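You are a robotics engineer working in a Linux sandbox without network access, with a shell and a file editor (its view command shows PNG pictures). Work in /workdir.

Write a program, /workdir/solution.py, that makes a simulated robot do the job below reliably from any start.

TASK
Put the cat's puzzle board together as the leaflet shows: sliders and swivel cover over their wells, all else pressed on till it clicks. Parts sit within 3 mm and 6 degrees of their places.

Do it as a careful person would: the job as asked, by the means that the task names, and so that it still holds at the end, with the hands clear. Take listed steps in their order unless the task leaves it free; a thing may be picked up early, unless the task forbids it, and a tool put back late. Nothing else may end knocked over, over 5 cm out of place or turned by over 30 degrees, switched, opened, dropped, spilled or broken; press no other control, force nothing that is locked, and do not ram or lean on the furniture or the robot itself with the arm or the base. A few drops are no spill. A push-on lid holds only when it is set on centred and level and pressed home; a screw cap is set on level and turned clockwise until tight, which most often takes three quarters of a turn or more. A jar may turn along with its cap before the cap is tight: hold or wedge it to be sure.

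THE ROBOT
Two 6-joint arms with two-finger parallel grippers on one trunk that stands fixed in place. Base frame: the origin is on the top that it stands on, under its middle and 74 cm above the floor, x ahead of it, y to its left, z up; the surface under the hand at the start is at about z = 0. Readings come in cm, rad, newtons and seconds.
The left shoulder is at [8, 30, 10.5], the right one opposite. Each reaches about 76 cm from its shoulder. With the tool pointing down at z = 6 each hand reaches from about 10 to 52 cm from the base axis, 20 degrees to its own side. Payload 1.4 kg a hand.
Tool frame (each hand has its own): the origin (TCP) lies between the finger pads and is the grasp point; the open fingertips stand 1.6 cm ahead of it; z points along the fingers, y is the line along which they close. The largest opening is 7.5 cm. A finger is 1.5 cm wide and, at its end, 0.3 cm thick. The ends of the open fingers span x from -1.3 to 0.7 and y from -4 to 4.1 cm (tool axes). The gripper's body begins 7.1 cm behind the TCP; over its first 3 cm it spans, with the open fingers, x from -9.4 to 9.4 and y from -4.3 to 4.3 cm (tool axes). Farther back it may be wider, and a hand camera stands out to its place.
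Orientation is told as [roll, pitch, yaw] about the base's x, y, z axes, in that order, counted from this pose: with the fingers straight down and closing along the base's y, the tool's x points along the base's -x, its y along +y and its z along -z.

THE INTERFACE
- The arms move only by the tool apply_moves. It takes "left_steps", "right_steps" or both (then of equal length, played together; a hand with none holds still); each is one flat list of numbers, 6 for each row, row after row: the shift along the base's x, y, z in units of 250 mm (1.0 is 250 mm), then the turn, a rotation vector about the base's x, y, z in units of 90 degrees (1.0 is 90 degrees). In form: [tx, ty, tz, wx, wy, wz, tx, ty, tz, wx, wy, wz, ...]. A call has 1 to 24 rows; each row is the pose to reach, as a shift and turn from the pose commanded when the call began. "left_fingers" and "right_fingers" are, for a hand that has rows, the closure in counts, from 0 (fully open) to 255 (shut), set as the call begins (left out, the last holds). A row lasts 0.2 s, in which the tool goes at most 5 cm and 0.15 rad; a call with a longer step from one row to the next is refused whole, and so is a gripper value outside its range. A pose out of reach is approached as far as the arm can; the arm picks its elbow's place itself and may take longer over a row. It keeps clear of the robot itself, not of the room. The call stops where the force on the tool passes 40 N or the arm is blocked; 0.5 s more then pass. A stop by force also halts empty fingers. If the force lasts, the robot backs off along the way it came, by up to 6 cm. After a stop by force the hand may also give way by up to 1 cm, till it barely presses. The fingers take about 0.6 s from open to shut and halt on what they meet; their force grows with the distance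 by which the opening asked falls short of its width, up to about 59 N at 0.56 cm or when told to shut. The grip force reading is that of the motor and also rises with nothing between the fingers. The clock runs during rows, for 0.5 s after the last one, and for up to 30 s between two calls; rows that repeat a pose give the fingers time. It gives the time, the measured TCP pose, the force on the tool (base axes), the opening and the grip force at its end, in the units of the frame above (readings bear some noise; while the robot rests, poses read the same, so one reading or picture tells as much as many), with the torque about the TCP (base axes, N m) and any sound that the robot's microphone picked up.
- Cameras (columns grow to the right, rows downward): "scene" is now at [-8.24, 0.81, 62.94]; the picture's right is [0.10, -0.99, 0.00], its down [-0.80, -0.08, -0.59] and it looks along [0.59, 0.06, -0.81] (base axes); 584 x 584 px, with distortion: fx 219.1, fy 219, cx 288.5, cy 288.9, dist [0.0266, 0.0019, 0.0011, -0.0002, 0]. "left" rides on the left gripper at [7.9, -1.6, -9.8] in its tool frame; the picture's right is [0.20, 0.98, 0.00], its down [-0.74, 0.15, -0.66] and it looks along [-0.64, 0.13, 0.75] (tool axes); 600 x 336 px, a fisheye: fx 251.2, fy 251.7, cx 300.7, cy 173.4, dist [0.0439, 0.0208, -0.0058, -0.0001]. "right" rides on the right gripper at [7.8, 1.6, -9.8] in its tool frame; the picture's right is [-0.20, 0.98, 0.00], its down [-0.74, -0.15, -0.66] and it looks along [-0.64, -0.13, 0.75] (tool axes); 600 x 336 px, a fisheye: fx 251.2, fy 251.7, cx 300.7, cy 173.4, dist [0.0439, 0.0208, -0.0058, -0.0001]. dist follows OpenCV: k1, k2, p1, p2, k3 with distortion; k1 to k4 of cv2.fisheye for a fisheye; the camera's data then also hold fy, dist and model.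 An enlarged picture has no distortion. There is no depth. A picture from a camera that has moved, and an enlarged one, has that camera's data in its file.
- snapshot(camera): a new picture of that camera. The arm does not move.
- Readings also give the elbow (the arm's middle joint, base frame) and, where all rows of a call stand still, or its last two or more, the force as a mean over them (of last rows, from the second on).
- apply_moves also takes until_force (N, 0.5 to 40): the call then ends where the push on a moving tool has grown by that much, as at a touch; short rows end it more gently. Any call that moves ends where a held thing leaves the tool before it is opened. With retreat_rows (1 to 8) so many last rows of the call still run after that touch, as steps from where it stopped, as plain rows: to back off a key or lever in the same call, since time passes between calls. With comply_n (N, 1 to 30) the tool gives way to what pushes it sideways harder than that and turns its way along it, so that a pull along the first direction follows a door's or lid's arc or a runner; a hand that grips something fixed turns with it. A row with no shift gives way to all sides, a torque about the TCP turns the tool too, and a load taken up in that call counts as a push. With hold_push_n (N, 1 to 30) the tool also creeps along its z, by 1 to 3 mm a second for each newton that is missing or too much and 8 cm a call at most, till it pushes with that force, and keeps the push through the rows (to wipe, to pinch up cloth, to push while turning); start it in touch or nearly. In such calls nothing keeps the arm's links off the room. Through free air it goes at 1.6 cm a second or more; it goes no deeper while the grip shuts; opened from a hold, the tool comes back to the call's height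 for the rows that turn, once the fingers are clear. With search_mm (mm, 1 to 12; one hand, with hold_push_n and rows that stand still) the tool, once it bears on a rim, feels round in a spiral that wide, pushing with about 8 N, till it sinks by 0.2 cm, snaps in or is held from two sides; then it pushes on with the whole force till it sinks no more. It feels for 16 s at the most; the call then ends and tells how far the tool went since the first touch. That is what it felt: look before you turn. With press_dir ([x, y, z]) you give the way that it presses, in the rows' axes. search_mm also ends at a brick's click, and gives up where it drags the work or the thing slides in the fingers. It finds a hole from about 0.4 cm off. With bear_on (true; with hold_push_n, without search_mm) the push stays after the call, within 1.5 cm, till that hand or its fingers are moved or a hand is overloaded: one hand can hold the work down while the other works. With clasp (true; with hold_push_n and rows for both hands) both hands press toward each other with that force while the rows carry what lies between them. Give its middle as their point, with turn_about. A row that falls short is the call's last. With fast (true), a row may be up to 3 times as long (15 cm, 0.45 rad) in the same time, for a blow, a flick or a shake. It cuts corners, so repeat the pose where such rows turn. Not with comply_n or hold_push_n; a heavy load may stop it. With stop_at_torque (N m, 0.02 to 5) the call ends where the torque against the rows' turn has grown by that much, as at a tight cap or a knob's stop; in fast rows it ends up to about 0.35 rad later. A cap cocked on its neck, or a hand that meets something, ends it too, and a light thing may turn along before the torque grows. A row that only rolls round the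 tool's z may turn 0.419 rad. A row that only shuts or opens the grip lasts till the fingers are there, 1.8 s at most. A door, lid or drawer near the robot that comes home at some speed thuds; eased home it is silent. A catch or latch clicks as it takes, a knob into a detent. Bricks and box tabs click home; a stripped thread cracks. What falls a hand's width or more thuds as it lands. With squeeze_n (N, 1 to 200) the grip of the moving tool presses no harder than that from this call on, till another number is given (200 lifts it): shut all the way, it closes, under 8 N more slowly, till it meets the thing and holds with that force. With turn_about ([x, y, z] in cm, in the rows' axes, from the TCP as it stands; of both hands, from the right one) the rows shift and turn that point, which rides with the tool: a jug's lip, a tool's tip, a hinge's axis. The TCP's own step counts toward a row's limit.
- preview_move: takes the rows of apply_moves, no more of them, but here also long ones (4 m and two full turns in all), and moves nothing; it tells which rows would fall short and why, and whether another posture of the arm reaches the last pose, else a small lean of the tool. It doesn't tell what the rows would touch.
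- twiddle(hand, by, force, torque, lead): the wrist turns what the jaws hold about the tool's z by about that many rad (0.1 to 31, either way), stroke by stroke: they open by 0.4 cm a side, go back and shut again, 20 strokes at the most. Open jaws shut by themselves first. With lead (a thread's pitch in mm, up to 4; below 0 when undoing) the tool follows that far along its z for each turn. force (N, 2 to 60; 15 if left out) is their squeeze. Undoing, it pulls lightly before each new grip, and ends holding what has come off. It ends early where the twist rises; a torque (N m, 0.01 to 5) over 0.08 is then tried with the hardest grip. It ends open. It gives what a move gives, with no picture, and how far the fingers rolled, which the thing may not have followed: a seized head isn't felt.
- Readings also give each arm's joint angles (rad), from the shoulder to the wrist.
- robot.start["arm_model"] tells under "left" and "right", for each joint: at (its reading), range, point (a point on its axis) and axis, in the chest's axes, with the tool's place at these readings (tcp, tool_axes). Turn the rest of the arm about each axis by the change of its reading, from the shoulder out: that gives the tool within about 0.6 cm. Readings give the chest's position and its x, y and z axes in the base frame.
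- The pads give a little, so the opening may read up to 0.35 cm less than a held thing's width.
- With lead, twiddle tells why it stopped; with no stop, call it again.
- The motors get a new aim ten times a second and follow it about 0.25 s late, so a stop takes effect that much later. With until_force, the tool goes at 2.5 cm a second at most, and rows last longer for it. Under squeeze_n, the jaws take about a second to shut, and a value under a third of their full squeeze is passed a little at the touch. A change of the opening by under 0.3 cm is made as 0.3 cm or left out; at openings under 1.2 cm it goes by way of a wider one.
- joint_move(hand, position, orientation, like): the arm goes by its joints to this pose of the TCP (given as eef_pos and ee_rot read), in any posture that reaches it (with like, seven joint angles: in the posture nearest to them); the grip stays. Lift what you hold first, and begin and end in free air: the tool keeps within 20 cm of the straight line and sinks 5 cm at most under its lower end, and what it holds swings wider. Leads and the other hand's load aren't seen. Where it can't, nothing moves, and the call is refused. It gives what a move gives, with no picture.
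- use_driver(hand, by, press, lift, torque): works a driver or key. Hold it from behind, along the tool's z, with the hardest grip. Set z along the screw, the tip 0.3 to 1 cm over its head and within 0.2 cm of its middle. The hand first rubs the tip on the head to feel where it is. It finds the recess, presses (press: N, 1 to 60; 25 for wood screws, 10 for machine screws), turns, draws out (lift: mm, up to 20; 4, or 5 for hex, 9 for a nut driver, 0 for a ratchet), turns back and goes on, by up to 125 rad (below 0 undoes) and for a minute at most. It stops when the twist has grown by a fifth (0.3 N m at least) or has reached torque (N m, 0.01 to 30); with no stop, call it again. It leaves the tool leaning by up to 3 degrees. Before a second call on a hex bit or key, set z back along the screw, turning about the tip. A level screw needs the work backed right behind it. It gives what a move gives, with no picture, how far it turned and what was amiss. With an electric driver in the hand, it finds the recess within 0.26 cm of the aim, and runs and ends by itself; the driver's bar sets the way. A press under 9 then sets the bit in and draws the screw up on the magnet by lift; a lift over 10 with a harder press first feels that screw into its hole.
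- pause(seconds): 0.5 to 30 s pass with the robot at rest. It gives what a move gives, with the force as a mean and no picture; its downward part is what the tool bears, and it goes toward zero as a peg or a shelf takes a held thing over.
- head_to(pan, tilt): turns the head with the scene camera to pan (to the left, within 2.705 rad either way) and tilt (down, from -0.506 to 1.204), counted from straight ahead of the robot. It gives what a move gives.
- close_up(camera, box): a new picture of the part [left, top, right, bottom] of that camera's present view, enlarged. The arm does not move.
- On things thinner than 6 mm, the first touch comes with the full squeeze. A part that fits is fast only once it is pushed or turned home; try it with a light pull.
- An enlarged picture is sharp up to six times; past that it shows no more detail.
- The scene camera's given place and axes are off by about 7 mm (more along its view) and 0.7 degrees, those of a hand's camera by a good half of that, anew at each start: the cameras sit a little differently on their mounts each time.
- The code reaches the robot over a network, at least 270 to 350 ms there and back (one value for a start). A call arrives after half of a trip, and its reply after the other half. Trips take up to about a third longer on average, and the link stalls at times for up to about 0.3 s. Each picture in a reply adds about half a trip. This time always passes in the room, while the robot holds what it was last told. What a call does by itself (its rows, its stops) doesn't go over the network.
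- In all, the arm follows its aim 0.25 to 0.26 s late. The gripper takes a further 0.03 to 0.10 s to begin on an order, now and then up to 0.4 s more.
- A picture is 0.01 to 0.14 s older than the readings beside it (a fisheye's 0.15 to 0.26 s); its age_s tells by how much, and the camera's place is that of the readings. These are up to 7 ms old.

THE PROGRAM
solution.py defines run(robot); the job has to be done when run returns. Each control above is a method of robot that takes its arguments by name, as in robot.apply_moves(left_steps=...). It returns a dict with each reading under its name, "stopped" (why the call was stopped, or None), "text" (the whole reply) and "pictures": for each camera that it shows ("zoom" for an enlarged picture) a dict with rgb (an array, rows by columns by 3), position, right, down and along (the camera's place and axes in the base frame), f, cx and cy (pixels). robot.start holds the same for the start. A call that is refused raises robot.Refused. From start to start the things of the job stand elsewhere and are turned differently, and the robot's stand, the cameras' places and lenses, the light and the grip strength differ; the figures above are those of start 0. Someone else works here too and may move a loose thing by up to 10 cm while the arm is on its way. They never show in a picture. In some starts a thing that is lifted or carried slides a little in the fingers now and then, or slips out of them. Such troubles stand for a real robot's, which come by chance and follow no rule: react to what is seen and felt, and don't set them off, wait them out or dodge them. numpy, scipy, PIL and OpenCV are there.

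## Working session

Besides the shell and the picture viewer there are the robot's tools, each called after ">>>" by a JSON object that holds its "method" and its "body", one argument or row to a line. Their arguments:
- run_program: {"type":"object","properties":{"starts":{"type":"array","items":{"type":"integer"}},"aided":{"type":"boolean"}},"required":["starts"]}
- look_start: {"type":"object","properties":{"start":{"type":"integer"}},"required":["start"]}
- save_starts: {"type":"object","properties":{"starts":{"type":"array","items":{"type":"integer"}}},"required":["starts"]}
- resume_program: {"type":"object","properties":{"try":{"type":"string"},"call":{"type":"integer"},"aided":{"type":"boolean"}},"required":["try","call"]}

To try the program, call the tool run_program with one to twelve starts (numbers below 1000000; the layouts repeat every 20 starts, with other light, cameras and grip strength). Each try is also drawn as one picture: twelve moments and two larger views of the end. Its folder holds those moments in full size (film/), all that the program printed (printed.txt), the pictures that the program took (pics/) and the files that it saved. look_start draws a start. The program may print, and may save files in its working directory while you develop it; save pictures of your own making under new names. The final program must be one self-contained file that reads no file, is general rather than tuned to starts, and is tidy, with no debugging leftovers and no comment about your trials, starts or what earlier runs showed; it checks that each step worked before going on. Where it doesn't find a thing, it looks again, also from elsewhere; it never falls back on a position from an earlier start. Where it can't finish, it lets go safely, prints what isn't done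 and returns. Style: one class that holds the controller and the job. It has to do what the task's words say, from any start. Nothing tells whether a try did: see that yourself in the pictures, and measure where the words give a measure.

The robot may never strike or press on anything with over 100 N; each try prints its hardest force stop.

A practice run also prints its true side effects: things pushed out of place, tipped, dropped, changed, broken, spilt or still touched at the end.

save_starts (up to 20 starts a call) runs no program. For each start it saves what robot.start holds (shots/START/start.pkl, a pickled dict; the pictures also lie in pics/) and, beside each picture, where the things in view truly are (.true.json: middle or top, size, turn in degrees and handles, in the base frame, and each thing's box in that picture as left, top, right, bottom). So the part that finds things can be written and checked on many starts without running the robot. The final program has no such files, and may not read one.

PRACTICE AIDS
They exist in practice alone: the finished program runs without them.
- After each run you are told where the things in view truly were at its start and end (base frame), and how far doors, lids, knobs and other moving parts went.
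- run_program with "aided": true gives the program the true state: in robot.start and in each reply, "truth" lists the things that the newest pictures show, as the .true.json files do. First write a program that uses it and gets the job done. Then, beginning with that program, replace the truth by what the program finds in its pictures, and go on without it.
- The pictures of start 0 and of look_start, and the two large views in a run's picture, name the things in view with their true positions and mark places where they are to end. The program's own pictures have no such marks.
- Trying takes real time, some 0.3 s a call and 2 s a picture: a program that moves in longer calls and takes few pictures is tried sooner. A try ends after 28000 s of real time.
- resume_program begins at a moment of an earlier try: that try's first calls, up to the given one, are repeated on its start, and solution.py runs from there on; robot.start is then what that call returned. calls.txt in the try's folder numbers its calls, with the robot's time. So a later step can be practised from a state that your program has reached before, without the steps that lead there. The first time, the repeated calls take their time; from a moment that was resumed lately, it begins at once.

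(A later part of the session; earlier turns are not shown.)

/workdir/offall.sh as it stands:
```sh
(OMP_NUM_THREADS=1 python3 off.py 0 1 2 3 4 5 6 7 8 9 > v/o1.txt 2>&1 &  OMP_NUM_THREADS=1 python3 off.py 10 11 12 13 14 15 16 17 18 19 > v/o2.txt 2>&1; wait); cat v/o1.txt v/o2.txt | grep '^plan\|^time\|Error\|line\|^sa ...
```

```bash
cd /workdir && sed -n 480,900p src/f_job.py
```

```text
                    onward = np.minimum(onward, (between + onward).min(1))
                total = np.vstack([total, first + costs + onward[:, None, None]])
                stops += [way.T for way in ways]
        stop, hand, hold = np.unravel_index(total.argmin(), total.shape)
        log("plan", kind.name, "direct %.1f best %.1f" % (total[0].min(), total.min()), hand, "pick %.1f (%.1f %.1f)" % (here.cost[hand, hold], first.min(), last.min()), "lean %.0f" % (angle(here.tools[hand, hold, :3, 2], -Z) / DEG), None if not stop else (stops[stop][:3, 3].round(0), round(stops[stop][2, 2], 1)))  #D
        # The hand that has just looked errs alike in seeing and in reaching; the other one goes by the ground.
        seen = np.eye(4) if self.arms[hand].parked else inv(sag)
        return Record(effort=total.min(), arm=self.arms[hand], place=seen @ sag @ part.T,
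                      tool=seen @ here.tools[hand, hold], slant=here.slant[hand, hold], stopover=stops[stop])

    # ---- handling

    def pick(self, part, move):
        """Takes a part as planned, after a last look at it from just above."""
        arm, tool, kind, opening = move.arm, move.tool, part.kind, part.kind.opening
        self.travel(arm, self.joints(arm, shift(HOVER * Z) @ tool), opening)
        view = self.hand_view(arm, part.at, kind.shape.radius + 1.5)
        self.loose = [other for other in self.loose if other is not part]
        others = self.in_front(arm) + [(*s, 0.15) for s in self.seated() + self.solids(self.loose)]
        cov = part.cov + spread([0.15, 0.15, 0.08], 1)
        found = self.locate(arm, view, kind.shape, move.place, cov, others, least=0.5)
        self.misses.append((kind, part.at))
        if not found.ok:
            raise RuntimeError(f"the {kind.name} isn't where it was")
        # One view tells little of a small part's distance, so the part is kept near its known height.
        ray, rise = found.T[:3, 3] - view.T[:3, 3], middle_of(kind.shape, found.T)[2] - middle_of(kind.shape, move.place)[2]
        found.T = shift(ray / ray[2] * (np.clip(rise, -0.15, 0.2) - rise)) @ found.T
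        tool = shift((apply(found.T, [kind.point]) - apply(move.place, [kind.point]))[0]) @ tool
        self.fumbles.append(tool)
        for height, pace in ((1.5, 0.5), (0, 0.4)):
            reply = self.line(arm, shift(height * Z) @ tool, pace, until_force=22)
            log("at grasp", tw(tool, self.tool(arm)), reply["stopped"], reply[arm.hand + "_force"])  #D
            if (self.tool(arm) - tool)[2, 3] > height + 0.6:
                keep(self.hand_view(arm), [(kind.shape, found.T)], [], ("held up", self.tool(arm), self.boards))  #D
                raise RuntimeError(f"the fingers are held up above the {kind.name}")
        self.grip(arm, 0)
        log("gripped", kind.name, arm.opening)  #D
        if abs(arm.opening + 0.1 - kind.width) > 0.4:
            self.grip(arm, max(opening, arm.opening + 0.5))
            raise RuntimeError(f"the fingers didn't close on the {kind.name}")
        self.misses.pop()
        self.fumbles = [other for other in self.fumbles if np.linalg.norm(other[:3, 3] - part.at) > 3.5]
        arm.held = Record(kind=kind, T=move.slant @ inv(self.tool(arm)) @ found.T, width=arm.opening, match=0.0)
        self.rise(arm, HOVER)
        self.check_hold(arm)

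    def check_hold(self, arm, hiding=()):
        """Measures how the part sits in the fingers; tells whether it was seen.

        The part is taken to sit much as before, unless the picture bears out another pose clearly better.
        """
        held, shape = arm.held, arm.held.kind.shape
        view = self.hand_view(arm, middle_of(shape, self.tool(arm) @ held.T), shape.radius + 1.2)
        tool, others = self.tool(arm), self.in_front(arm)[:2] + list(hiding)
        best = Record(match=0.0)
        if held.match:
            best = fit(view, shape, tool @ held.T, spread(0.05, 0.7), others, reach=0.15, count=260)
            best.T = inv(tool) @ best.T
            keep(view, [(shape, tool @ best.T)], others, ("hold", tool @ held.T, best))  #D
            log("hold", "m%.2f" % best.match, tw(held.T, best.T))  #D
        for shifts, turns in (([0.25, 0.12, 0.25], [3, 4, 4]), ([0.7, 0.15, 0.7], [5, 15, 8])):
            if best.match < max(held.match - 0.1, 0.6):
                tool = self.tool(arm)
                found = self.locate(arm, view, shape, tool @ held.T, recast(tool[:3, :3], spread(shifts, turns)),
                                    others, True)
                if found.match > best.match + 0.08:
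                    best = Record(match=found.match, T=inv(self.tool(arm)) @ found.T)
        if best.match > 0.5:
            held.T, held.match = best.T, best.match
        return best.match > 0.5

    def carrying(self, arm, T, height=3.0):
        """The effort of lowering the held part, from a height, to each pose that is as good as T."""
        kind, loose = arm.held.kind, self.solids(self.loose)
        return self.effort(arm, T @ kind.turns @ inv(arm.held.T), kind.width + 0.7, loose, height, 0.05)[0]

    def carry(self, arm, T, height):
        """Carries the held part to above a pose, and gives that pose as it is best turned."""
        cost = self.carrying(arm, T, height)
        if cost.min() == np.inf:
            raise RuntimeError(f"the {arm.held.kind.name} can't be set down as it is held")
        T = T @ arm.held.kind.turns[cost.argmin()]
        self.travel(arm, self.joints(arm, shift(height * Z) @ T @ inv(arm.held.T)))
        return T

    def release(self, arm):
        arm.held = None
        self.grip(arm, arm.opening + 1.2)
        self.rise(arm, HOVER)

    def set_down(self, arm, T):
        """Sets the held part down at a stopover."""
        kind = arm.held.kind
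        T = self.carry(arm, T, 3.0)
        self.check_hold(arm)
        T = nearest_twin(kind, T, self.tool(arm) @ arm.held.T)
        self.line(arm, shift(Z) @ T @ inv(arm.held.T), 0.5, until_force=25)
        reply = self.line(arm, shift(-0.3 * Z) @ T @ inv(arm.held.T), 0.25, True, until_force=15)
        log("set down", tw(T, self.tool(arm) @ arm.held.T), reply["stopped"], reply[arm.hand + "_force"])  #D
        self.release(arm)
        self.loose.append(Record(kind=kind, T=T, at=middle_of(kind.shape, T), cov=spread(0.3, 3), sights=[],
                                 score=1.5, share=1.0, lead=0.0))

    def seat_seen(self, arm, step):
        """Measures the held part and its seat, and gives the seat's pose, turned like the part."""
        base = self.base_seen(arm, self.hand_view(arm))
        before = self.eye(arm)
        if not self.check_hold(arm, masking(base)):
            raise RuntimeError(f"the {step.kind.name} isn't seen in the fingers")
        part = self.tool(arm) @ arm.held.T
        seat = nearest_twin(step.kind, self.eye(arm) @ inv(before) @ base @ step.seat, part)
        if apart(step.kind, seat, part) > 12 * DEG:
            raise RuntimeError(f"the {step.kind.name} has turned in the fingers")
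        log("off", tw(seat, part), "in base", middle_of(step.kind.shape, inv(base) @ part).round(2))  #D
        return seat

    def insert(self, arm, step):
        """Lowers the held part into its seat, lifting and aiming anew while it hangs on an edge."""
        kind, held = step.kind, arm.held
        self.carry(arm, self.base @ step.seat, kind.entry + 2.5)
        self.clicked = False
        for dither in np.vstack([np.zeros((2, 3)), circle(0.11, n=4)]):
            for height in (kind.entry + 1.1, kind.entry + 0.35):
                goal = shift(height * Z + dither) @ self.seat_seen(arm, step) @ inv(held.T)
                self.line(arm, goal, 0.5, until_force=25)
                if (self.tool(arm) - goal)[2, 3] > 0.8:
                    raise RuntimeError(f"something is in the way of the {kind.name}")
            seat = self.seat_seen(arm, step)
            reply = self.line(arm, shift(dither - 0.1 * Z) @ seat @ inv(held.T), 0.3, True, until_force=18)
            log("lowered", tw(seat, self.tool(arm) @ held.T), reply[arm.hand + "_force"])  #D
            seat = self.seat_seen(arm, step)
            if self.clicked or self.engaged(step, step.seat @ inv(seat) @ self.tool(arm) @ held.T):
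                if step.clicks and not self.clicked and (kind is PEG or angle(self.tool(arm)[:3, 2], -Z) < 25 * DEG):
                    reply = self.send(arm, np.zeros((6, 6)), hold_push_n=27 if kind is PEG else 20, press_dir=[0, 0, -1])
                    log("pushed", tw(seat, self.tool(arm) @ held.T), reply[arm.hand + "_force"])  #D
                    self.line(arm, shift(0.8 * Z) @ self.tool(arm), 0.4)
                return self.release(arm)
            self.line(arm, shift((kind.entry + 1.8) * Z) @ seat @ inv(held.T))
        raise RuntimeError(f"the {kind.name} doesn't go into its seat")

    def way_point(self, step, point):
        """The nearest point of a part's way from its seat to its end; in the base's frame."""
        ends = step.seat[:3, 3], step.end[:3, 3]
        return np.clip(point, np.minimum(*ends) - 0.6 * X * (step.kind is SLIDER), np.maximum(*ends))

    def engaged(self, step, T):
        """Whether a part, at a pose in the base's frame, is down in its seat or on its way to its end."""
        off = T[:3, 3] - self.way_point(step, T[:3, 3])
        highest = max(min(0.45 * step.kind.entry, 0.5), step.kind.proud + 0.22)
        return np.linalg.norm(off[:2]) < 0.3 and off[2] < highest and angle(T[:3, 2], Z) < 4.5 * DEG

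    def measure(self, arm, kind, place):
        """Where a part sits that should be at a place on the base; both in the base's frame."""
        base = self.base_seen(arm, self.hand_view(arm), [(kind.shape, self.base @ place)])
        view = self.hand_view(arm, middle_of(kind.shape, base @ place), kind.shape.radius + 1.5)
        others = self.in_front(arm) + [(shape, base @ inv(self.base) @ T, 0.15) for shape, T in self.seated()]
        others += masking(base)
        play = [0.08, 0.08, kind.proud / 2] if kind.proud else [0.25, 0.25, 0.05]
        found = fit(view, kind.shape, base @ shift(kind.proud / 2 * Z) @ place, spread(play, [0.5, 0.5, 4]), others, count=260)
        askew = fit(view, kind.shape, base @ place, spread(0.35, 5), others, count=260)
        log("   askew m%.2f" % askew.match, tw(place, inv(base) @ askew.T), "level m%.2f" % found.match)  #D
        if askew.match > found.match + 0.14 and not (kind is SLIDER and place[0, 3] < BAY - 1):
            found = askew
        keep(view, [(kind.shape, found.T)], others, ("measure", base @ place, found, base))  #D
        log("measure", kind.name, "m%.2f" % found.match, tw(place, inv(base) @ found.T))  #D
        if found.match < 0.5:
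            raise RuntimeError(f"the {kind.name} isn't seen on its seat")
        return inv(base) @ found.T

    def approach(self, tools, opening, handicap, height=3.0):
        """Brings a hand over the easiest of several ways (columns) through tool poses in the base's frame."""
        loose = self.solids(self.loose)
        cost = handicap + np.array([self.effort(arm, self.base @ tools, opening, loose, height)[0].sum(0) + arm.parked
                                    for arm in self.arms])
        log("approach", cost.min(1))  #D
        if cost.min() == np.inf:
            raise RuntimeError("a seated part is out of reach")
        hand, way = np.unravel_index(cost.argmin(), cost.shape)
        arm = self.arms[hand]
        self.calibrate(arm)
        self.travel(arm, self.joints(arm, shift(height * Z) @ self.base @ tools[0, way]), opening)
        return arm, way

    def slide(self, kind, T, end):
        """Pushes a part by its knob, between loosely closed fingers; gives where it then sits."""
        twist = twist_to(T, nearest_twin(kind, end, T))
        knobs = apply(moved(T, np.outer(np.linspace(0, 1, 21), twist)), [kind.point])[:, 0]
        knobs[:, 2] = kind.point[2]
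        length, gape = np.linalg.norm(knobs[-1] - knobs[0]), kind.width + 0.5
        along = (knobs[-1] - knobs[0]) / length
        spins = np.arctan2(along[1], along[0]) + np.outer([1, -1], np.arange(60, 121, 15) * DEG).ravel()
        R = (about(Z, spins)[:, None] @ DOWN @ about(Y, np.arange(-40, 41, 10) * DEG)).reshape(-1, 3, 3)
        tools, square = pose(R, knobs[:, None] - R @ PAD), np.abs(R[:, :, 1] @ along)
        arm, k = self.approach(tools[[0, -1]], gape + 1, 8 * (1 - square))
        base = self.base_seen(arm, self.hand_view(arm), [(kind.shape, self.base @ T)])
        self.line(arm, base @ tools[0, k])
        self.grip(arm, gape)
        slack = shift(along * (arm.opening - kind.width) / 2 / square[k])
        for stage in (2, 5, 12, 20) if length > 2 else (20,):
            goal = base @ slack @ tools[stage, k]
            reply = self.line(arm, goal, 0.5, until_force=12)
            log("slid", tw(goal, self.tool(arm)), reply[arm.hand + "_force"])  #D
            if np.linalg.norm(twist_to(goal, self.tool(arm))[:2]) > 0.45:
                self.line(arm, shift(0.6 * (self.tool(arm) - goal)[:3, 3]) @ self.tool(arm))
                self.release(arm)
                raise RuntimeError(f"the {kind.name} is jammed")
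        self.release(arm)
        return self.measure(arm, kind, nearest_twin(kind, end, T))

    def press(self, step, T, attempt):
        """Presses a part, now at T, from above with the fingertips, harder and harder till it clicks."""
        kind, crown = step.kind, step.kind.crown
        proud = np.clip((T - step.seat)[2, 3], 0.1, 0.1 + kind.proud)
        R = (about(Z, np.arange(0, 360, 20) * DEG)[:, None] @ DOWN @ about(Y, crown.leans)).reshape(-1, 3, 3)
        tips = [0.05, 0, 1.6] - crown.flat * np.outer(np.clip(5 * R[:, 2, 0], -0.6, 0.6), X)
        tools = step.seat @ pose(R, (crown.height + proud) * Z - np.einsum("nij,nj->ni", R, tips))
        heading = (0, 2, -2)[attempt % 3] * R[:, 0, 1] * R[:, 1, 1]
        arm, k = self.approach(tools[None], crown.opening, 3 * R[:, 2, 0] ** 2 + heading, 2.5 + crown.sunk)
        for above in (1.2, 0.3):
            goal = self.base_seen(arm, self.hand_view(arm), [(kind.shape, self.base @ step.seat)]) @ tools[k]
            self.line(arm, shift(above * Z) @ goal, 0.5, True)
        for depth in ((1.0, 0.5, 0.5, 0.5, 0.5, 0.5), (1.5, 2.0), (1.0, 3.0))[min(attempt, 2)]:
            reply = self.send(arm, np.outer([0.25, 0.5, 0.75, 1, 1], [0, 0, -depth, 0, 0, 0]))
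            log("press", tw(goal, self.tool(arm)), reply[arm.hand + "_force"], arm.opening)  #D
            if self.clicked or reply["stopped"] or (goal - self.tool(arm))[2, 3] > 0.9 + proud + crown.sunk / 2:
                break
        self.send(arm, np.outer(np.linspace(0.1, 1, 10), [0, 0, 4.5 + crown.sunk, 0, 0, 0]), 0 if crown.sunk else None)
        return arm

    # ---- the job

    def advance(self, step):
        """Makes one move toward a step's end."""
        kind, seat = step.kind, self.base @ step.seat
        if not self.of_kind(kind, Z):
            self.search(kind)
        part = max(self.of_kind(kind, Z), key=lambda p: p.score + p.T[2, 2] - 0.6 * self.missed(kind, p.at)
                   - 0.02 * np.linalg.norm(p.at - seat[:3, 3]) + 3 * (distance(BASE, apply(inv(self.base), [p.at]))[0] < 3))
        part = self.inspect(kind, part.at)
        if part is None:
            return
        T, at = inv(self.base) @ part.T, apply(inv(self.base), [part.at])[0]
        place = pose(swing(T[:3, 2], Z) @ T[:3, :3] if kind is COVER else np.eye(3), self.way_point(step, at))
        if np.linalg.norm(middle_of(kind.shape, place) - at) < 1.3:
            with suppress(RuntimeError):
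                T = self.measure(self.visit(part.at), kind, place)
        if self.engaged(step, T):
            self.loose = [other for other in self.loose if other is not part]
            self.clicked = False
            return self.finish(step, T)
        move = self.plan(part, seat)
        if move.effort == np.inf:
            self.misses.append((kind, part.at))
            raise RuntimeError(f"there is no way to take the {kind.name}")
        arm = move.arm
        self.calibrate(arm)
        self.pick(part, move)
        if move.stopover is not None:
            return self.set_down(arm, move.stopover)
        self.insert(arm, step)
        if step.clicks and self.clicked: self.measure(arm, kind, step.seat)  #D
        self.finish(step, step.seat if self.clicked and step.clicks else self.measure(arm, kind, step.seat))

    def astray(self, step, T):
        """How far a part's grip point, at a pose in the base's frame, is to the side of where it should end."""
        return np.linalg.norm((apply(T, [step.kind.point]) - apply(step.end, [step.kind.point]))[0, :2])

    def finish(self, step, T):
        """Takes a part that is in its seat to its end: presses it home, or slides it over its well."""
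        kind = step.kind
        for attempt in range(5):
            if not self.engaged(step, T):
                raise RuntimeError(f"the {kind.name} isn't down in its seat")
            home = self.clicked or attempt > 2 and (T - step.end)[2, 3] < 0.1
            if home if step.clicks else self.astray(step, T) < 0.16:
                log("DONE", kind.name)  #D
                step.done, self.clicked = True, False
                return
            if step.clicks:
                arm = self.press(step, T, attempt)
                T = T if self.clicked else self.measure(arm, kind, step.seat)
            else:
                T = self.slide(kind, T, step.end)
        raise RuntimeError(f"the {kind.name} doesn't get to its end")

    def review(self):
        """Looks at the whole board from the head's camera, and closely at each part that seems out of place."""
        view, hidden = self.find_base()
        seated, base = self.seated(), self.base
        for k, step in enumerate(self.steps):
            others = hidden + masking(base) + [(*s, 0.15) for s in seated[:k] + seated[k + 1:]]
            found = fit(view, *seated[k], spread([0.3, 0.3, 0.05], [1, 1, 3]), others)
            keep(view, [(step.kind.shape, found.T)], others, ("review", found))  #D
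            log("review", step.kind.name, "m%.2f sh%.2f" % (found.match, found.share), tw(seated[k][1], found.T))  #D
            if found.match < 0.6 or self.astray(step, inv(base) @ found.T) > 0.2:
                arm = self.visit(middle_of(*seated[k]))
                step.done, self.clicked = False, True
                self.finish(step, self.measure(arm, step.kind, step.end))

    def recover(self):
        """Frees the hands after a setback: they rise, and what they hold is set down at a free spot."""
        for arm in self.arms:
            if not arm.parked:
                self.rise(arm, HOVER)
            if arm.held:
                kind, tool = arm.held.kind, self.tool(arm)
                spots = self.free_spots(kind, tool[:3, 3], self.solids(self.loose))
                stops = [T for spot in spots for T in self.stopovers(kind, spot)]
                costs = [self.carrying(arm, T).min() + 0.02 * np.linalg.norm((T - tool)[:3, 3]) + (T[2, 2] < 0.9)
                         for T in stops]
                if min(costs, default=np.inf) < np.inf:
                    self.set_down(arm, stops[np.argmin(costs)])
                    continue
                spot = min(spots, key=lambda spot: np.linalg.norm(spot - tool[:3, 3]), default=tool[:3, 3])
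                self.line(arm, shift((spot - tool[:3, 3]) * [1, 1, 0]) @ tool, 2.0)
                self.line(arm, shift(-tool[2, 3] * Z) @ self.tool(arm), 0.5, until_force=15)
                self.release(arm)

    def run(self):
        """Works through the steps till all are done and reviewed, or till one has had too many tries."""
        upset, reviewed = True, False
        while not reviewed:
            step = next((step for step in self.steps if not step.done), self.steps[-1])
            step.tries += 1
            if step.tries > TRIES:
                break
            try:
                if upset:
                    self.recover()
                    self.survey()
                if step.done:
                    self.review()
                    reviewed = True
                else:
                    self.advance(step)
                upset = False
            except (RuntimeError, self.robot.Refused) as setback:
                log("SETBACK", setback); print("setback", setback)  #D
                upset = True
                DEV.setbacks += 1  #D
                if DEV.setbacks > DEV.most: break  #D
        self.withdraw()

    def withdraw(self):
        """Lets go, takes the hands clear and tells what is left undone."""
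        for _ in range(3):
            try:
                self.recover()
                for arm in self.arms:
                    self.park(arm)
                break
            except (RuntimeError, self.robot.Refused) as setback:
                print("while withdrawing:", setback)
        undone = [step.kind.name for step in self.steps if not step.done]
        print("not done: " + ", ".join(undone) if undone else "the puzzle board is together")


def run(robot):
    robot = dev(robot)  #D
    try:  #D
        job = PuzzleJob(robot); job.steps = [job.steps[k] for k in DEV.steps]; job.run()  #D
    except Exception:  #D
        import traceback; log(traceback.format_exc()); print(traceback.format_exc()[-600:])  #D
    return  #D
    PuzzleJob(robot).run()
```

```bash
cd /workdir && cat src/b_shapes.py src/d_arm.py src/z_dev.py
```

```text
# ---------------------------------------------------------------- the things

BOARD_TOP, BASE_TOP, TRACK, BAY = 0.8, 1.8, -6.8, -0.85
WELLS, PIN, FRAME = ((-12.8, TRACK), (-6.8, TRACK), (9.2, -7.2)), (13.8, -7.2), (11.7, 5.2)
POT_STUDS = [(u, 7.2) for u in (-12.5, -5.5, 1.5)]
PEG_STUDS = [(u, 0.4) for u in (-9.0, -2.0, 5.0)]


def base_walls():
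    """The track with its lips, and the tunnel's frame."""
    track = [box(-15.97, 1.87, 2.27, 2.64, 0, 0.55), box(-15.97, -3.19, 1.76, 2.64, 0.55, 0.8)]
    track += [b * [1, -1, 1] for b in track] + [box(x, x + 0.37, -2.64, 2.64, 0, 0.55) for x in (-15.97, 1.5)]
    frame = [box(2.88, 3.16, -4.11, 4.11, 0, 0.55), box(-3.16, 3.16, 3.83, 4.11, 0, 0.55)]
    frame += [b * [-1, -1, 1] for b in frame]
    return [b + [0, TRACK, 0] for b in track] + [b + [*FRAME, 0] for b in frame]


def base_shape():
    """The base, about the middle of its top face: x runs to the robot's right, y away from it."""
    walls = base_walls()
    corner = np.sign(circle(1, n=24) + np.roll(circle(1, n=24), -1, 0)) * [14.5, 9, 0]
    slab = np.vstack([np.vstack([corner + circle(2.5 - d, z, n=24), corner + np.roll(circle(2.5 - d, z, n=24), -1, 0)])
                      for d, z in ((0.17, 0), (0.05, -0.05), (0, -0.17), (0, -BASE_TOP))])
    studs = [lathe([(r, 0), (r, h - 0.12), (r - 0.12, h)], at, 20)
             for r, h, places in ((0.79, 1.05, POT_STUDS), (0.48, 1.16, PEG_STUDS), (0.38, 2.2, [PIN])) for at in places]
    loops = [(b[4:], LIGHT) for b in walls] + [(circle(2.47, 0, at, 48), RING) for at in POT_STUDS]
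    return solid([slab] + walls + studs, loops + [(circle(1.58, 0, at), HOLE) for at in WELLS], "white", DARK, -0.4)


def knob(z, at=(0, 0)):
    return lathe([(0.8, z), (0.8, 2.74), (0.54, 3.0)], at)


def slider_shape():
    plate = box(-2.2, 2.2, -2.2, 2.2, 0, 0.31)
    return solid([plate, knob(0.31)], [(plate[4:], LIGHT), (circle(0.8, 2.74), LIGHT)], "green", DARK)


def cover_shape():
    top, at = np.vstack([circle(2.28, 0.45, (-4.6, 0), 48), circle(1.05, 0.45)]), (-4.6, 0)
    return solid([np.vstack([top, top * [1, 1, 0]]), knob(0.45, at), lathe([(1.05, 0.45), (1.05, 1.16)])],
                 [(circle(0.43, 1.16), HOLE), (circle(1.05, 1.16), LIGHT), (circle(0.8, 2.74, at), LIGHT)],
                 "yellow", DARK)


def block_shape():
    return solid([rounded(box(-2.2, 2.2, -2.2, 2.2, 0, 2.2), 0.15)], [(oblong(-2.15, 2.15, -2.15, 2.15, 2.15), CREASE)], "red")


def tunnel_shape():
    arch = [np.vstack([[r, 0], circle(r)[:17, :2] + [0, 2.6], [-r, 0]]) for r in (2.8, 2.45)]
    staves = [np.vstack([arch[0][a:b + 1], arch[1][[a, b]]]) for a, b in zip((0, 1, 5, 9, 13, 17), (1, 5, 9, 13, 17, 18))]
    return solid([np.vstack([np.insert(s, 1, y, 1) for y in (-3.75, 3.75)]) for s in staves], [], "blue")


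def pot_shape(colour, height):
    return solid([lathe([(2.12, 0), (2.2, 0.08), (2.4, height)], n=48)],
                 [(circle(2.4, height, n=48), LIGHT), (circle(2.15, height, n=48), HOLE), (circle(0.9), HOLE)], colour)


def peg_shape():
    dome = [(0.825 * np.cos(a), 4.35 + 0.85 * np.sin(a)) for a in np.array([0, 22, 44, 65, 84]) * DEG]
    return solid([lathe([(1.055, 0)] + dome)], [(circle(0.56), HOLE)], "purple")


def cap_shape():
    return solid([lathe([(1.04, 0), (1.04, 1.65), (0.8, 2.0)])],
                 [(circle(0.43), HOLE), (circle(1.04), FACE), (circle(0.8, 2.0), FACE)], "black")


def finger_shape(opening, whole=True):
    """Both fingers in the tool's frame, whole or as far back as their outline is simple."""
    cuts = [oblong(-0.55, 0.65, 0, 0.27, 1.6), oblong(-2.6, 0.62, 0.04, 0.7, -0.85),
            oblong(-6.1, 0.69, 0.32, 2.09, -4.5), oblong(-7.5, 0.7, 0.35, 2.9, -7.1)][:3 + whole]
    return solid([(np.vstack(pair) + [0, opening / 2, 0]) * [1, side, 1]
                  for side in (-1, 1) for pair in zip(cuts, cuts[1:])], [], "dark")


BASE, WALLS = base_shape(), solid(base_walls())
BOARD = solid([box(-12, 12, -10, 10, -BOARD_TOP, 0)], [], "wood")
FRINGE = solid([box(-12.45, 12.45, -10.45, 10.45, -BOARD_TOP, -0.4)])
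LEAFLET = solid([np.vstack([oblong(0, 19.3, -21, 21, 0), oblong(9.6, 9.7, -21, 21, 26.5)])], [], "white")
WELL = solid([lathe([(1.7, -0.1), (1.7, 0)], n=16)])
POST = solid([lathe([(5, 0), (5, 14)], n=12), lathe([(3, 14), (3, 60)], n=12)])
PALM = solid([box(-9.4, 0.7, -4.3, 4.3, -10.1, -7.1), lathe([(3.6, -10.1), (3.6, -20)], (-4.35, 0), 12)])
HEEL = solid([box(-9.7, -6, -4.3, 4.3, -7.1, -5.0)])
PAD = np.array([0, 0, 0.7])
# A part gripped askew by one of these turns comes square to the fingers as they close.
SLANTS = shift(PAD) @ pose(turn(np.array([0 * X, 12 * X, -12 * X, 18 * Z, -18 * Z]) * DEG)) @ shift(-PAD)
LEANS = np.array([0, 10, 20, 28, 35, 41, 47, 60, 75, 90, 110, 130]) * DEG


def kind_of(name, shape, order, point, width, rests, entry, crown=None, spins=(0,), lower=(0,), ends=(), proud=0.0):
    """A kind of part.

    order: in how many ways it fits, turned about its z (0: in any).
    point, width: where it is gripped, and how wide it is there.
    rests: what may point down, other than its underside, when it lies on a level top.
    entry: how far above its seat it first meets the base.
    crown: how it is pressed home; see pressed.
    spins, lower: the headings of the fingers, and how far under that point they may take it, for different holds.
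    ends: the turns about x that give holds by its two ends.
    proud: how far above its seat a tight fit may stop it before it is pressed.
    Its grasps are tool poses in its own frame, by hold (rows) and by like-looking turn (columns).
    """
    R = (about(Z, np.multiply(spins, DEG))[:, None] @ DOWN @ about(Y, np.union1d(LEANS, -LEANS))).reshape(-1, 3, 3)
    holds = np.vstack([pose(R, point - by * Z - R @ PAD) for by in lower])
    holds = holds[distance(shape, apply(holds, skin(finger_shape(width + 0.8), 0.7)), 0.5).min(1) > 0]
    R = about(X, np.multiply(ends, DEG)) @ DOWN
    holds = np.vstack([holds, pose(R, shape.middle - R @ PAD)])
    turns = pose(about(Z, np.linspace(0, 2 * np.pi, order or 24, endpoint=False)))
    return Record(name=name, shape=shape, order=order, point=np.array(point, float), width=width, entry=entry,
                  opening=width + min(0.6 + width / 4, 1.5), crown=crown, proud=proud, skin=skin(shape, 0.7),
                  rests=[swing(np.array(down, float), -Z) for down in [-Z, *rests]],
                  turns=turns, grasps=turns @ holds[:, None])


def pressed(height, flat=True, opening=0.0, sunk=0.0, leans=range(-36, 37, 4)):
    """Where the fingertips press a part: their height, whether it is flat there, and how far under its top that is."""
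    return Record(height=height, flat=flat, opening=opening, sunk=sunk, leans=np.multiply(leans, DEG))


def wedged(height):
    """A pot is pressed from inside, on its floor or its rim, leaning so that the fingers' edges form an even wedge."""
    return pressed(max(height - 2.6, 1.4), False, 1.5, 2.6, [-21])


UP = (0.001, 0, 1)
SLIDER = kind_of("slider", slider_shape(), 4, (0, 0, 1.9), 1.6, [(0.87, 0, 0.5)], 0.8, spins=range(0, 90, 15))
BLOCK = kind_of("stop block", block_shape(), 4, (0, 0, 1.7), 4.4, [X], 0.8, pressed(2.2))
COVER = kind_of("swivel cover", cover_shape(), 1, (-4.6, 0, 2.0), 1.6, [(0.3, 0.75, 0.6), (0.3, -0.75, 0.6)], 2.2,
                spins=range(0, 360, 15))
CAP = kind_of("pin cap", cap_shape(), 0, (0, 0, 1.2), 2.08, [X, UP], 1.0, pressed(2.0), ends=(90, -90))
TUNNEL = kind_of("tunnel", tunnel_shape(), 2, (0, 0, 2.3), 5.6, [X, Y, UP], 0.55, pressed(5.4), [90])
POTS = [kind_of(f"{colour} pot", pot_shape(colour, height), 0, (0, 0, height - 1.3), 4.65, [X, UP], 1.05, wedged(height))
        for colour, height in (("teal", 6.0), ("yellow", 4.7), ("orange", 3.4))]
PEG = kind_of("peg", peg_shape(), 0, (0, 0, 2.9), 1.85, [(1, 0, 0.06)], 1.16, pressed(5.05, False, 0.9),
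              lower=(0, 1), proud=0.6)


def leaflet_steps():
    """The leaflet's steps: the part, where it is put in and where it ends, in the base's frame."""
    def step(kind, at, z=0.0, end=None):
        return Record(kind=kind, seat=shift([*at, z]), end=shift([*(end or at), z]), clicks=bool(kind.crown),
                      done=False, tries=0)

    return ([step(SLIDER, (BAY, TRACK), end=well) for well in WELLS[:2]]
            + [step(BLOCK, (BAY, TRACK)), step(COVER, PIN), step(CAP, PIN, 1.2), step(TUNNEL, FRAME)]
            + [step(pot, stud) for pot, stud in zip(POTS, POT_STUDS)] + [step(PEG, stud) for stud in PEG_STUDS])


# ---------------------------------------------------------------- arms

def build_of(start, hand):
    """An arm's measures. Its joints are counted as: turn, three bends, side tilt, roll."""
    model = start["arm_model"][hand]
    used = [k for k, axis in enumerate(model["axis"]) if any(axis)]
    at, limits, axes = (np.array(model[key])[used] for key in ("at", "range", "axis"))
    points = np.array(model["point"])[used] + start["chest position"]
    upper, fore = np.diff(points[1:4], axis=0)
    along = np.linalg.lstsq(np.c_[axes[4], -axes[5]], points[5] - points[4], rcond=None)[0]
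    wrist = points[4] + along[0] * axes[4]
    side = -np.sign(axes[0, 2])
    limits = (limits - np.array([0, 0, 0, 0, np.pi / 2, 0])[:, None]) * np.array([-side, 1, 1, 1, side, side])[:, None]
    limits = np.sort(limits, 1)
    limits[0, int(side < 0)] = -1.45 * side  # Turned farther inward, the wrist would meet the trunk.
    return Record(foot=points[0] * [1, 1, 0], limits=limits, side=side,
                  shoulder=(np.linalg.norm((points[1] - points[0])[:2]), points[1, 2]),
                  upper=np.linalg.norm(upper), fore=np.linalg.norm(fore), drop=np.linalg.norm(wrist - points[3]),
                  crook=angle(upper, fore) - at[2],
                  tool=np.array(model["tool_axes"]) @ (np.add(model["tcp"], start["chest position"]) - wrist))


def skeleton(build, q):
    """The shoulder, the elbow, the forearm's end and the wrist."""
    bends = np.stack([q[..., 1], q[..., 1] + q[..., 2] + build.crook, q[..., 1:4].sum(-1)], -1)
    links = np.stack([np.sin(bends), 0 * bends, np.cos(bends)], -1) * [[build.upper], [build.fore], [build.drop]]
    flat = np.cumsum(np.insert(links, 0, [build.shoulder[0], 0, build.shoulder[1]], -2), -2)
    return build.foot + flat @ np.swapaxes(about(Z, q[..., 0]), -1, -2)


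def forward(build, q):
    R = about(Z, q[..., 0]) @ about(Y, q[..., 1:4].sum(-1) - np.pi) @ about(X, q[..., 4]) @ about(Z, q[..., 5]) @ DOWN
    return pose(R, skeleton(build, q)[..., 3, :] + R @ build.tool)


def inverse(build, T):
    """The joint angles for tool poses; out of reach, the elbow's angle falls under its range."""
    wrist = T[..., :3, 3] - T[..., :3, :3] @ build.tool - build.foot
    yaw = np.arctan2(wrist[..., 1], wrist[..., 0])
    R = about(Z, -yaw) @ T[..., :3, :3] @ DOWN
    pitch = np.arctan2(R[..., 0, 2], R[..., 2, 2])
    r = np.hypot(wrist[..., 0], wrist[..., 1]) + build.drop * np.sin(pitch) - build.shoulder[0]
    z = wrist[..., 2] + build.drop * np.cos(pitch) - build.shoulder[1]
    a, b = build.upper, build.fore
    bend = np.arccos(np.clip((r * r + z * z - a * a - b * b) / (2 * a * b), -1, 1))
    lean = np.arctan2(r, z) - np.arctan2(b * np.sin(bend), a + b * np.cos(bend))
    elbow = np.where(bend > 0, bend - build.crook, -1)
    return np.stack([yaw, lean, elbow, np.pi + pitch - lean - elbow, np.arcsin(np.clip(-R[..., 1, 2], -1, 1)),
                     np.arctan2(R[..., 1, 0], R[..., 1, 1])], -1)


def flawed(build, errors, q):
    """The tool's true pose, given the errors of the arm's foot (6) and of its joints' zeros (6)."""
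    return footing(build, errors) @ forward(build, q + errors[6:12])


def footing(build, errors):
    return moved(shift(build.foot), errors[:6]) @ shift(-build.foot)


def elbow_room(build, q, points):
    """By joint angles, how far points of the hand are from the room that the arm keeps round its own foot and links."""
    cloud, joints = apply(forward(build, q), points), skeleton(build, q)[..., None, :]
    plate = build.foot + [[0, -7.5, 4.4], [0, 7.5, 4.4]]
    room = []
    for a, b, radius in ((*plate, 4.0), (build.foot, joints[:, 0], 4.4), (joints[:, 0], joints[:, 1], 2.75)):
        part = np.clip(np.sum((cloud - a) * (b - a), -1) / np.sum((b - a) ** 2, -1), 0, 1)
        room.append(np.linalg.norm(cloud - a - part[..., None] * (b - a), axis=-1).min(-1) - radius)
    return np.min(room, 0)


def links(build, q):
    """Rough solids (shape, pose, margin) round an arm, for what it hides."""
    joints = np.vstack([build.foot, skeleton(build, q)])
    return [(solid([lathe([(4.3, -3), (4.3, np.linalg.norm(b - a) + 3)], n=8)]), pose(swing(Z, b - a), a), 0.5)
            for a, b in zip(joints, joints[1:])]


import pickle, time, os
np.set_printoptions(precision=2, suppress=True, linewidth=170)
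DEV = Record(t=0, n=0, truth={}, pic=None, k=0, last=None, setbacks=0, most=9, steps=range(12))
def log(*a):
    with open("log.txt", "a") as f: print("[%d|%.0f]" % (DEV.n, DEV.t), *a, file=f)
def tw(A, B):
    t = twist_to(A, B); return "%s mm %s deg" % ((t[:3] * 10).round(1), (t[3:] / DEG).round(1))
def said(r):
    return " | ".join(l for l in r["text"].split("\n") if not l.startswith(("left", "right", "chest", "head", "t:", "stops so far")))[:400]
NAMES = {'slider': 'green slider', 'stop block': 'red stop block', 'swivel cover': 'yellow swivel cover', 'pin cap': 'black pin cap', 'tunnel': 'blue tunnel', 'peg': 'purple peg', **{c + ' pot': c + ' treat pot' for c in ('teal', 'yellow', 'orange')}}
def versus(job, p):
    T = [t for t in DEV.last or [] if t["name"] == NAMES[p.kind.name]]
    if not T or "cat puzzle base" not in DEV.truth: return ""
    m = middle_of(p.kind.shape, p.T); m[:2] += np.array(DEV.truth["cat puzzle base"]["centre"][:2]) - job.base[:2, 3]
    t = min(T, key=lambda t: np.linalg.norm(m - t["centre"]))
    return "err %s true tilt %d" % ((m - t["centre"]).round(1), t["tilt"])
KNOWN = {id(s): n for n, s in [("BASE", BASE), ("WALLS", WALLS), ("PALM", PALM), ("LEAFLET", LEAFLET)] + [(k.name, k.shape) for k in [SLIDER, BLOCK, COVER, CAP, TUNNEL, PEG] + POTS]}
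def slim(o):
    return [(KNOWN.get(id(s)) or [s.points[p] for p in s.pieces], T, m) for s, T, m in o]
def keep(view, items, others, more):
    DEV.k += 1
    meta = {k: v for k, v in vars(view).items() if k not in ("image", "grain")}
    if more[0] == "scan": more = (*more[:2], [T for _, T in more[2]])
    with open("views.pkl", "ab") as f:
        pickle.dump(dict(n=DEV.n, pic=view.pic, view=meta, mean=view.image.mean((0, 1)), items=[(s.colour, s.radius, T) for s, T in items], others=slim(others), more=more), f)
def dev(robot):
    class W:
        start = robot.start; Refused = robot.Refused
        def __getattr__(self, name):
            def call(**kw):
                r = getattr(robot, name)(**kw); DEV.n += 1; DEV.t = r.get("t", DEV.t)
                for cam in r.get("pictures") or {}: DEV.pic = "%03d_%s" % (DEV.n, cam)
                if r.get("truth"):
                    DEV.last = r["truth"]; DEV.truth.update({t["name"]: t for t in r["truth"]})
                if name != "close_up" and name != "snapshot" and said(r).strip(): log("   said:", said(r))
                with open("calls.pkl", "ab") as f:
                    pickle.dump((name, kw, {k: v for k, v in r.items() if k != "pictures"}), f)
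                return r
            return call
    return W()
```

```bash
cd /workdir && cat off.py; cat q2.py; cat sb lg; time bash offall.sh
```

```text
# offline: survey on recorded pictures with a kinematic stand-in, then plans
import sys,os,glob,pickle,time
exec(open('/workdir/solution.py').read())
def data(s):return pickle.load(open(glob.glob(f'/workdir/runs/00[78]_start{s}/data.pkl')[0],'rb'))
class Fake:
    def __init__(s,d):
        s.start,s.d,s.k=d[0],d,0;s.r=dict(d[0],stopped=None)
    def apply_moves(s,**kw):
        for h in('left','right'):
            if h+'_steps' in kw:
                rows=np.reshape(kw[h+'_steps'],(-1,6))*ROW_UNITS;assert len(rows)<=24
                T=moved(pose(Rotation.from_euler('xyz',s.r[h+'_ee_rot']).as_matrix()@DOWN,s.r[h+'_eef_pos']),rows[-1])
                s.r[h+'_eef_pos']=T[:3,3];s.r[h+'_ee_rot']=Rotation.from_matrix(T[:3,:3]@DOWN).as_euler('xyz')
        return s.r
    def snapshot(s,camera):s.k=0;return s.d[2][0]
    def close_up(s,camera,box):s.k+=1;DEV.last=s.d[2][s.k]['truth'];DEV.truth.update({t['name']:t for t in DEV.last});return s.d[2][s.k]
keep=lambda *a:0
def log(*a):print(*a)
if __name__=='__main__':
  for s in map(int,sys.argv[1:]):
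    j=PuzzleJob(Fake(data(s)));t=time.time();j.survey();print('time',time.time()-t)
    for st in j.steps:
        for p in j.of_kind(st.kind,Z)[:1]:
            t=time.time();j.plan(p,j.base@st.seat);print('   %.1fs'%(time.time()-t));j.loose=[x for x in j.loose if x is not p]
        st.done=True
from rv import *
import re
for run in sorted(glob.glob('runs/01[456]_start*')):
    run=run[5:];V=views(run);C=stream(f'runs/{run}/calls.pkl');L=open(f'runs/{run}/log.txt').read()
    st=pickle.load(open('shots/%s/start.pkl'%run.split('start')[1],'rb'))
    boards=[k['more'][2] for k in V if k['more'][0]=='scan'][-1][1:];S=[(BOARD,b) for b in boards]
    for n,off in re.findall(r'\[(\d+)\|\d+\] set down (\[[^\]]*\])',L):
        n=int(n);K=[k for k in V if k['n']==n-2]
        if not K:continue
        k=K[-1];r=C[n-1][2];r0=C[n-4][2];hand=[a for a in C[n-1][1] if 'steps' in a][0].split('_')[0]
        def P(r):return pose(Rotation.from_euler('xyz',r[hand+'_ee_rot']).as_matrix()@DOWN,r[hand+'_eef_pos'])
        pic=st['pictures'][hand];mount=inv(P(st))@view_of(pic).T
        T=k['view']['T']@inv(mount)@inv(P(r0))@P(r)
        lean=angle(T[:3,2],-Z)/DEG
        if lean<33:continue
        g=lambda p:gap(apply(T,np.array(p)),S).min()
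        print(run[2:],n,hand[0],k['items'][0][0][:4],'lean %.0f'%lean,'body' if T[2,0]>0 else 'cam ','z %.1f heel %.2f palm %.2f'%(T[2,3],g([[-9.7,s*4.3,-5] for s in (1,0,-1)]),g([[-9.4,s*4.3,-7.1] for s in (1,0,-1)])),off,r[hand+'_force'],'M %.2f'%np.linalg.norm(r[hand+'_moment']))
#!/bin/bash
# ./sb RUN -> overview: plans, setbacks, done
grep "plan \|SETBACK\|DONE\|Traceback\|Error" runs/$1/log.txt | sed 's/np.float64//g; s/  */ /g; s/\[ /[/g; s/array//' | cut -c1-${W:-125}
#!/bin/bash
# ./lg run from to  -> log lines of calls from..to, without routine lines
awk -v a=${2:-0} -v b=${3:-9999} '/^\[/{split(substr($1,2),p,"|");n=p[1]+0} n>=a&&n<=b' runs/$1/log.txt | sed 's/np.float64//g; s/; the commanded pose now lies[^[]*//; s/the force on the tool changed by as much as was asked/touch/; s/  */ /g; s/\[ /[/g' | grep -v 'said: stops so far[^|]*$\| travel \|\] scan $' | cut -c1-${W:-170}

0: sl sl st sw pi tu te3.9 ye or peinf peinf peinf 
1: sl sl st sw pi tu ye or pe10.4 peinf peinf 
2: sl sl st sw pi tu te ye or peinf peinf peinf 
3: sl sl st sw pi8.6!1.7 tu te ye or peinf peinf pe11.4 
4: sl sl st sw pi tu te6.5 ye or peinf pe3.5 peinf 
5: sl sl st sw pi tu te5.7 ye or pe!1.5 peinf pe6.6 
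6: sl sl st sw pi8.1 tu te6.6 ye or pe9.1 pe!1.6 peinf 
7: sl sl st3.9 sw pi tu te6.8 ye or peinf pe10.0 peinf 
8: sl sl st sw pi tu te ye or pe4.1 pe4.3 
9: sl sl st sw pi7.9 tu4.9 te3.8 ye or peinf peinf pe5.5!1.1 
10: sl sl st sw pi tu te ye or8.8!1.4 peinf peinf peinf 
11: sl sl st sw pi tu te6.7 ye or peinf pe3.7 peinf 
12: sl sl st sw!0.9 pi tu3.3!1.6 te5.5 ye or pe5.4 peinf peinf 
13: sl sl st sw pi7.8 tu te ye or peinf peinf peinf 
14: sl sl st sw pi tu te5.2 ye or pe9.2 peinf peinf 
15: sl sl st sw pi tu te ye or peinf peinf peinf 
16: sl sl st sw pi5.8!1.2 tu te8.1 ye or pe5.6 peinf peinf 
17: sl sl st sw pi tu te3.7 ye or pe4.7 peinf pe6.5 
18: sl sl st sw pi tu te ye or peinf peinf peinf 
19: sl sl st sw pi tu te3.7 ye or peinf peinf peinf 
real	6m16.174s
user	12m24.114s
sys	0m0.477s
```

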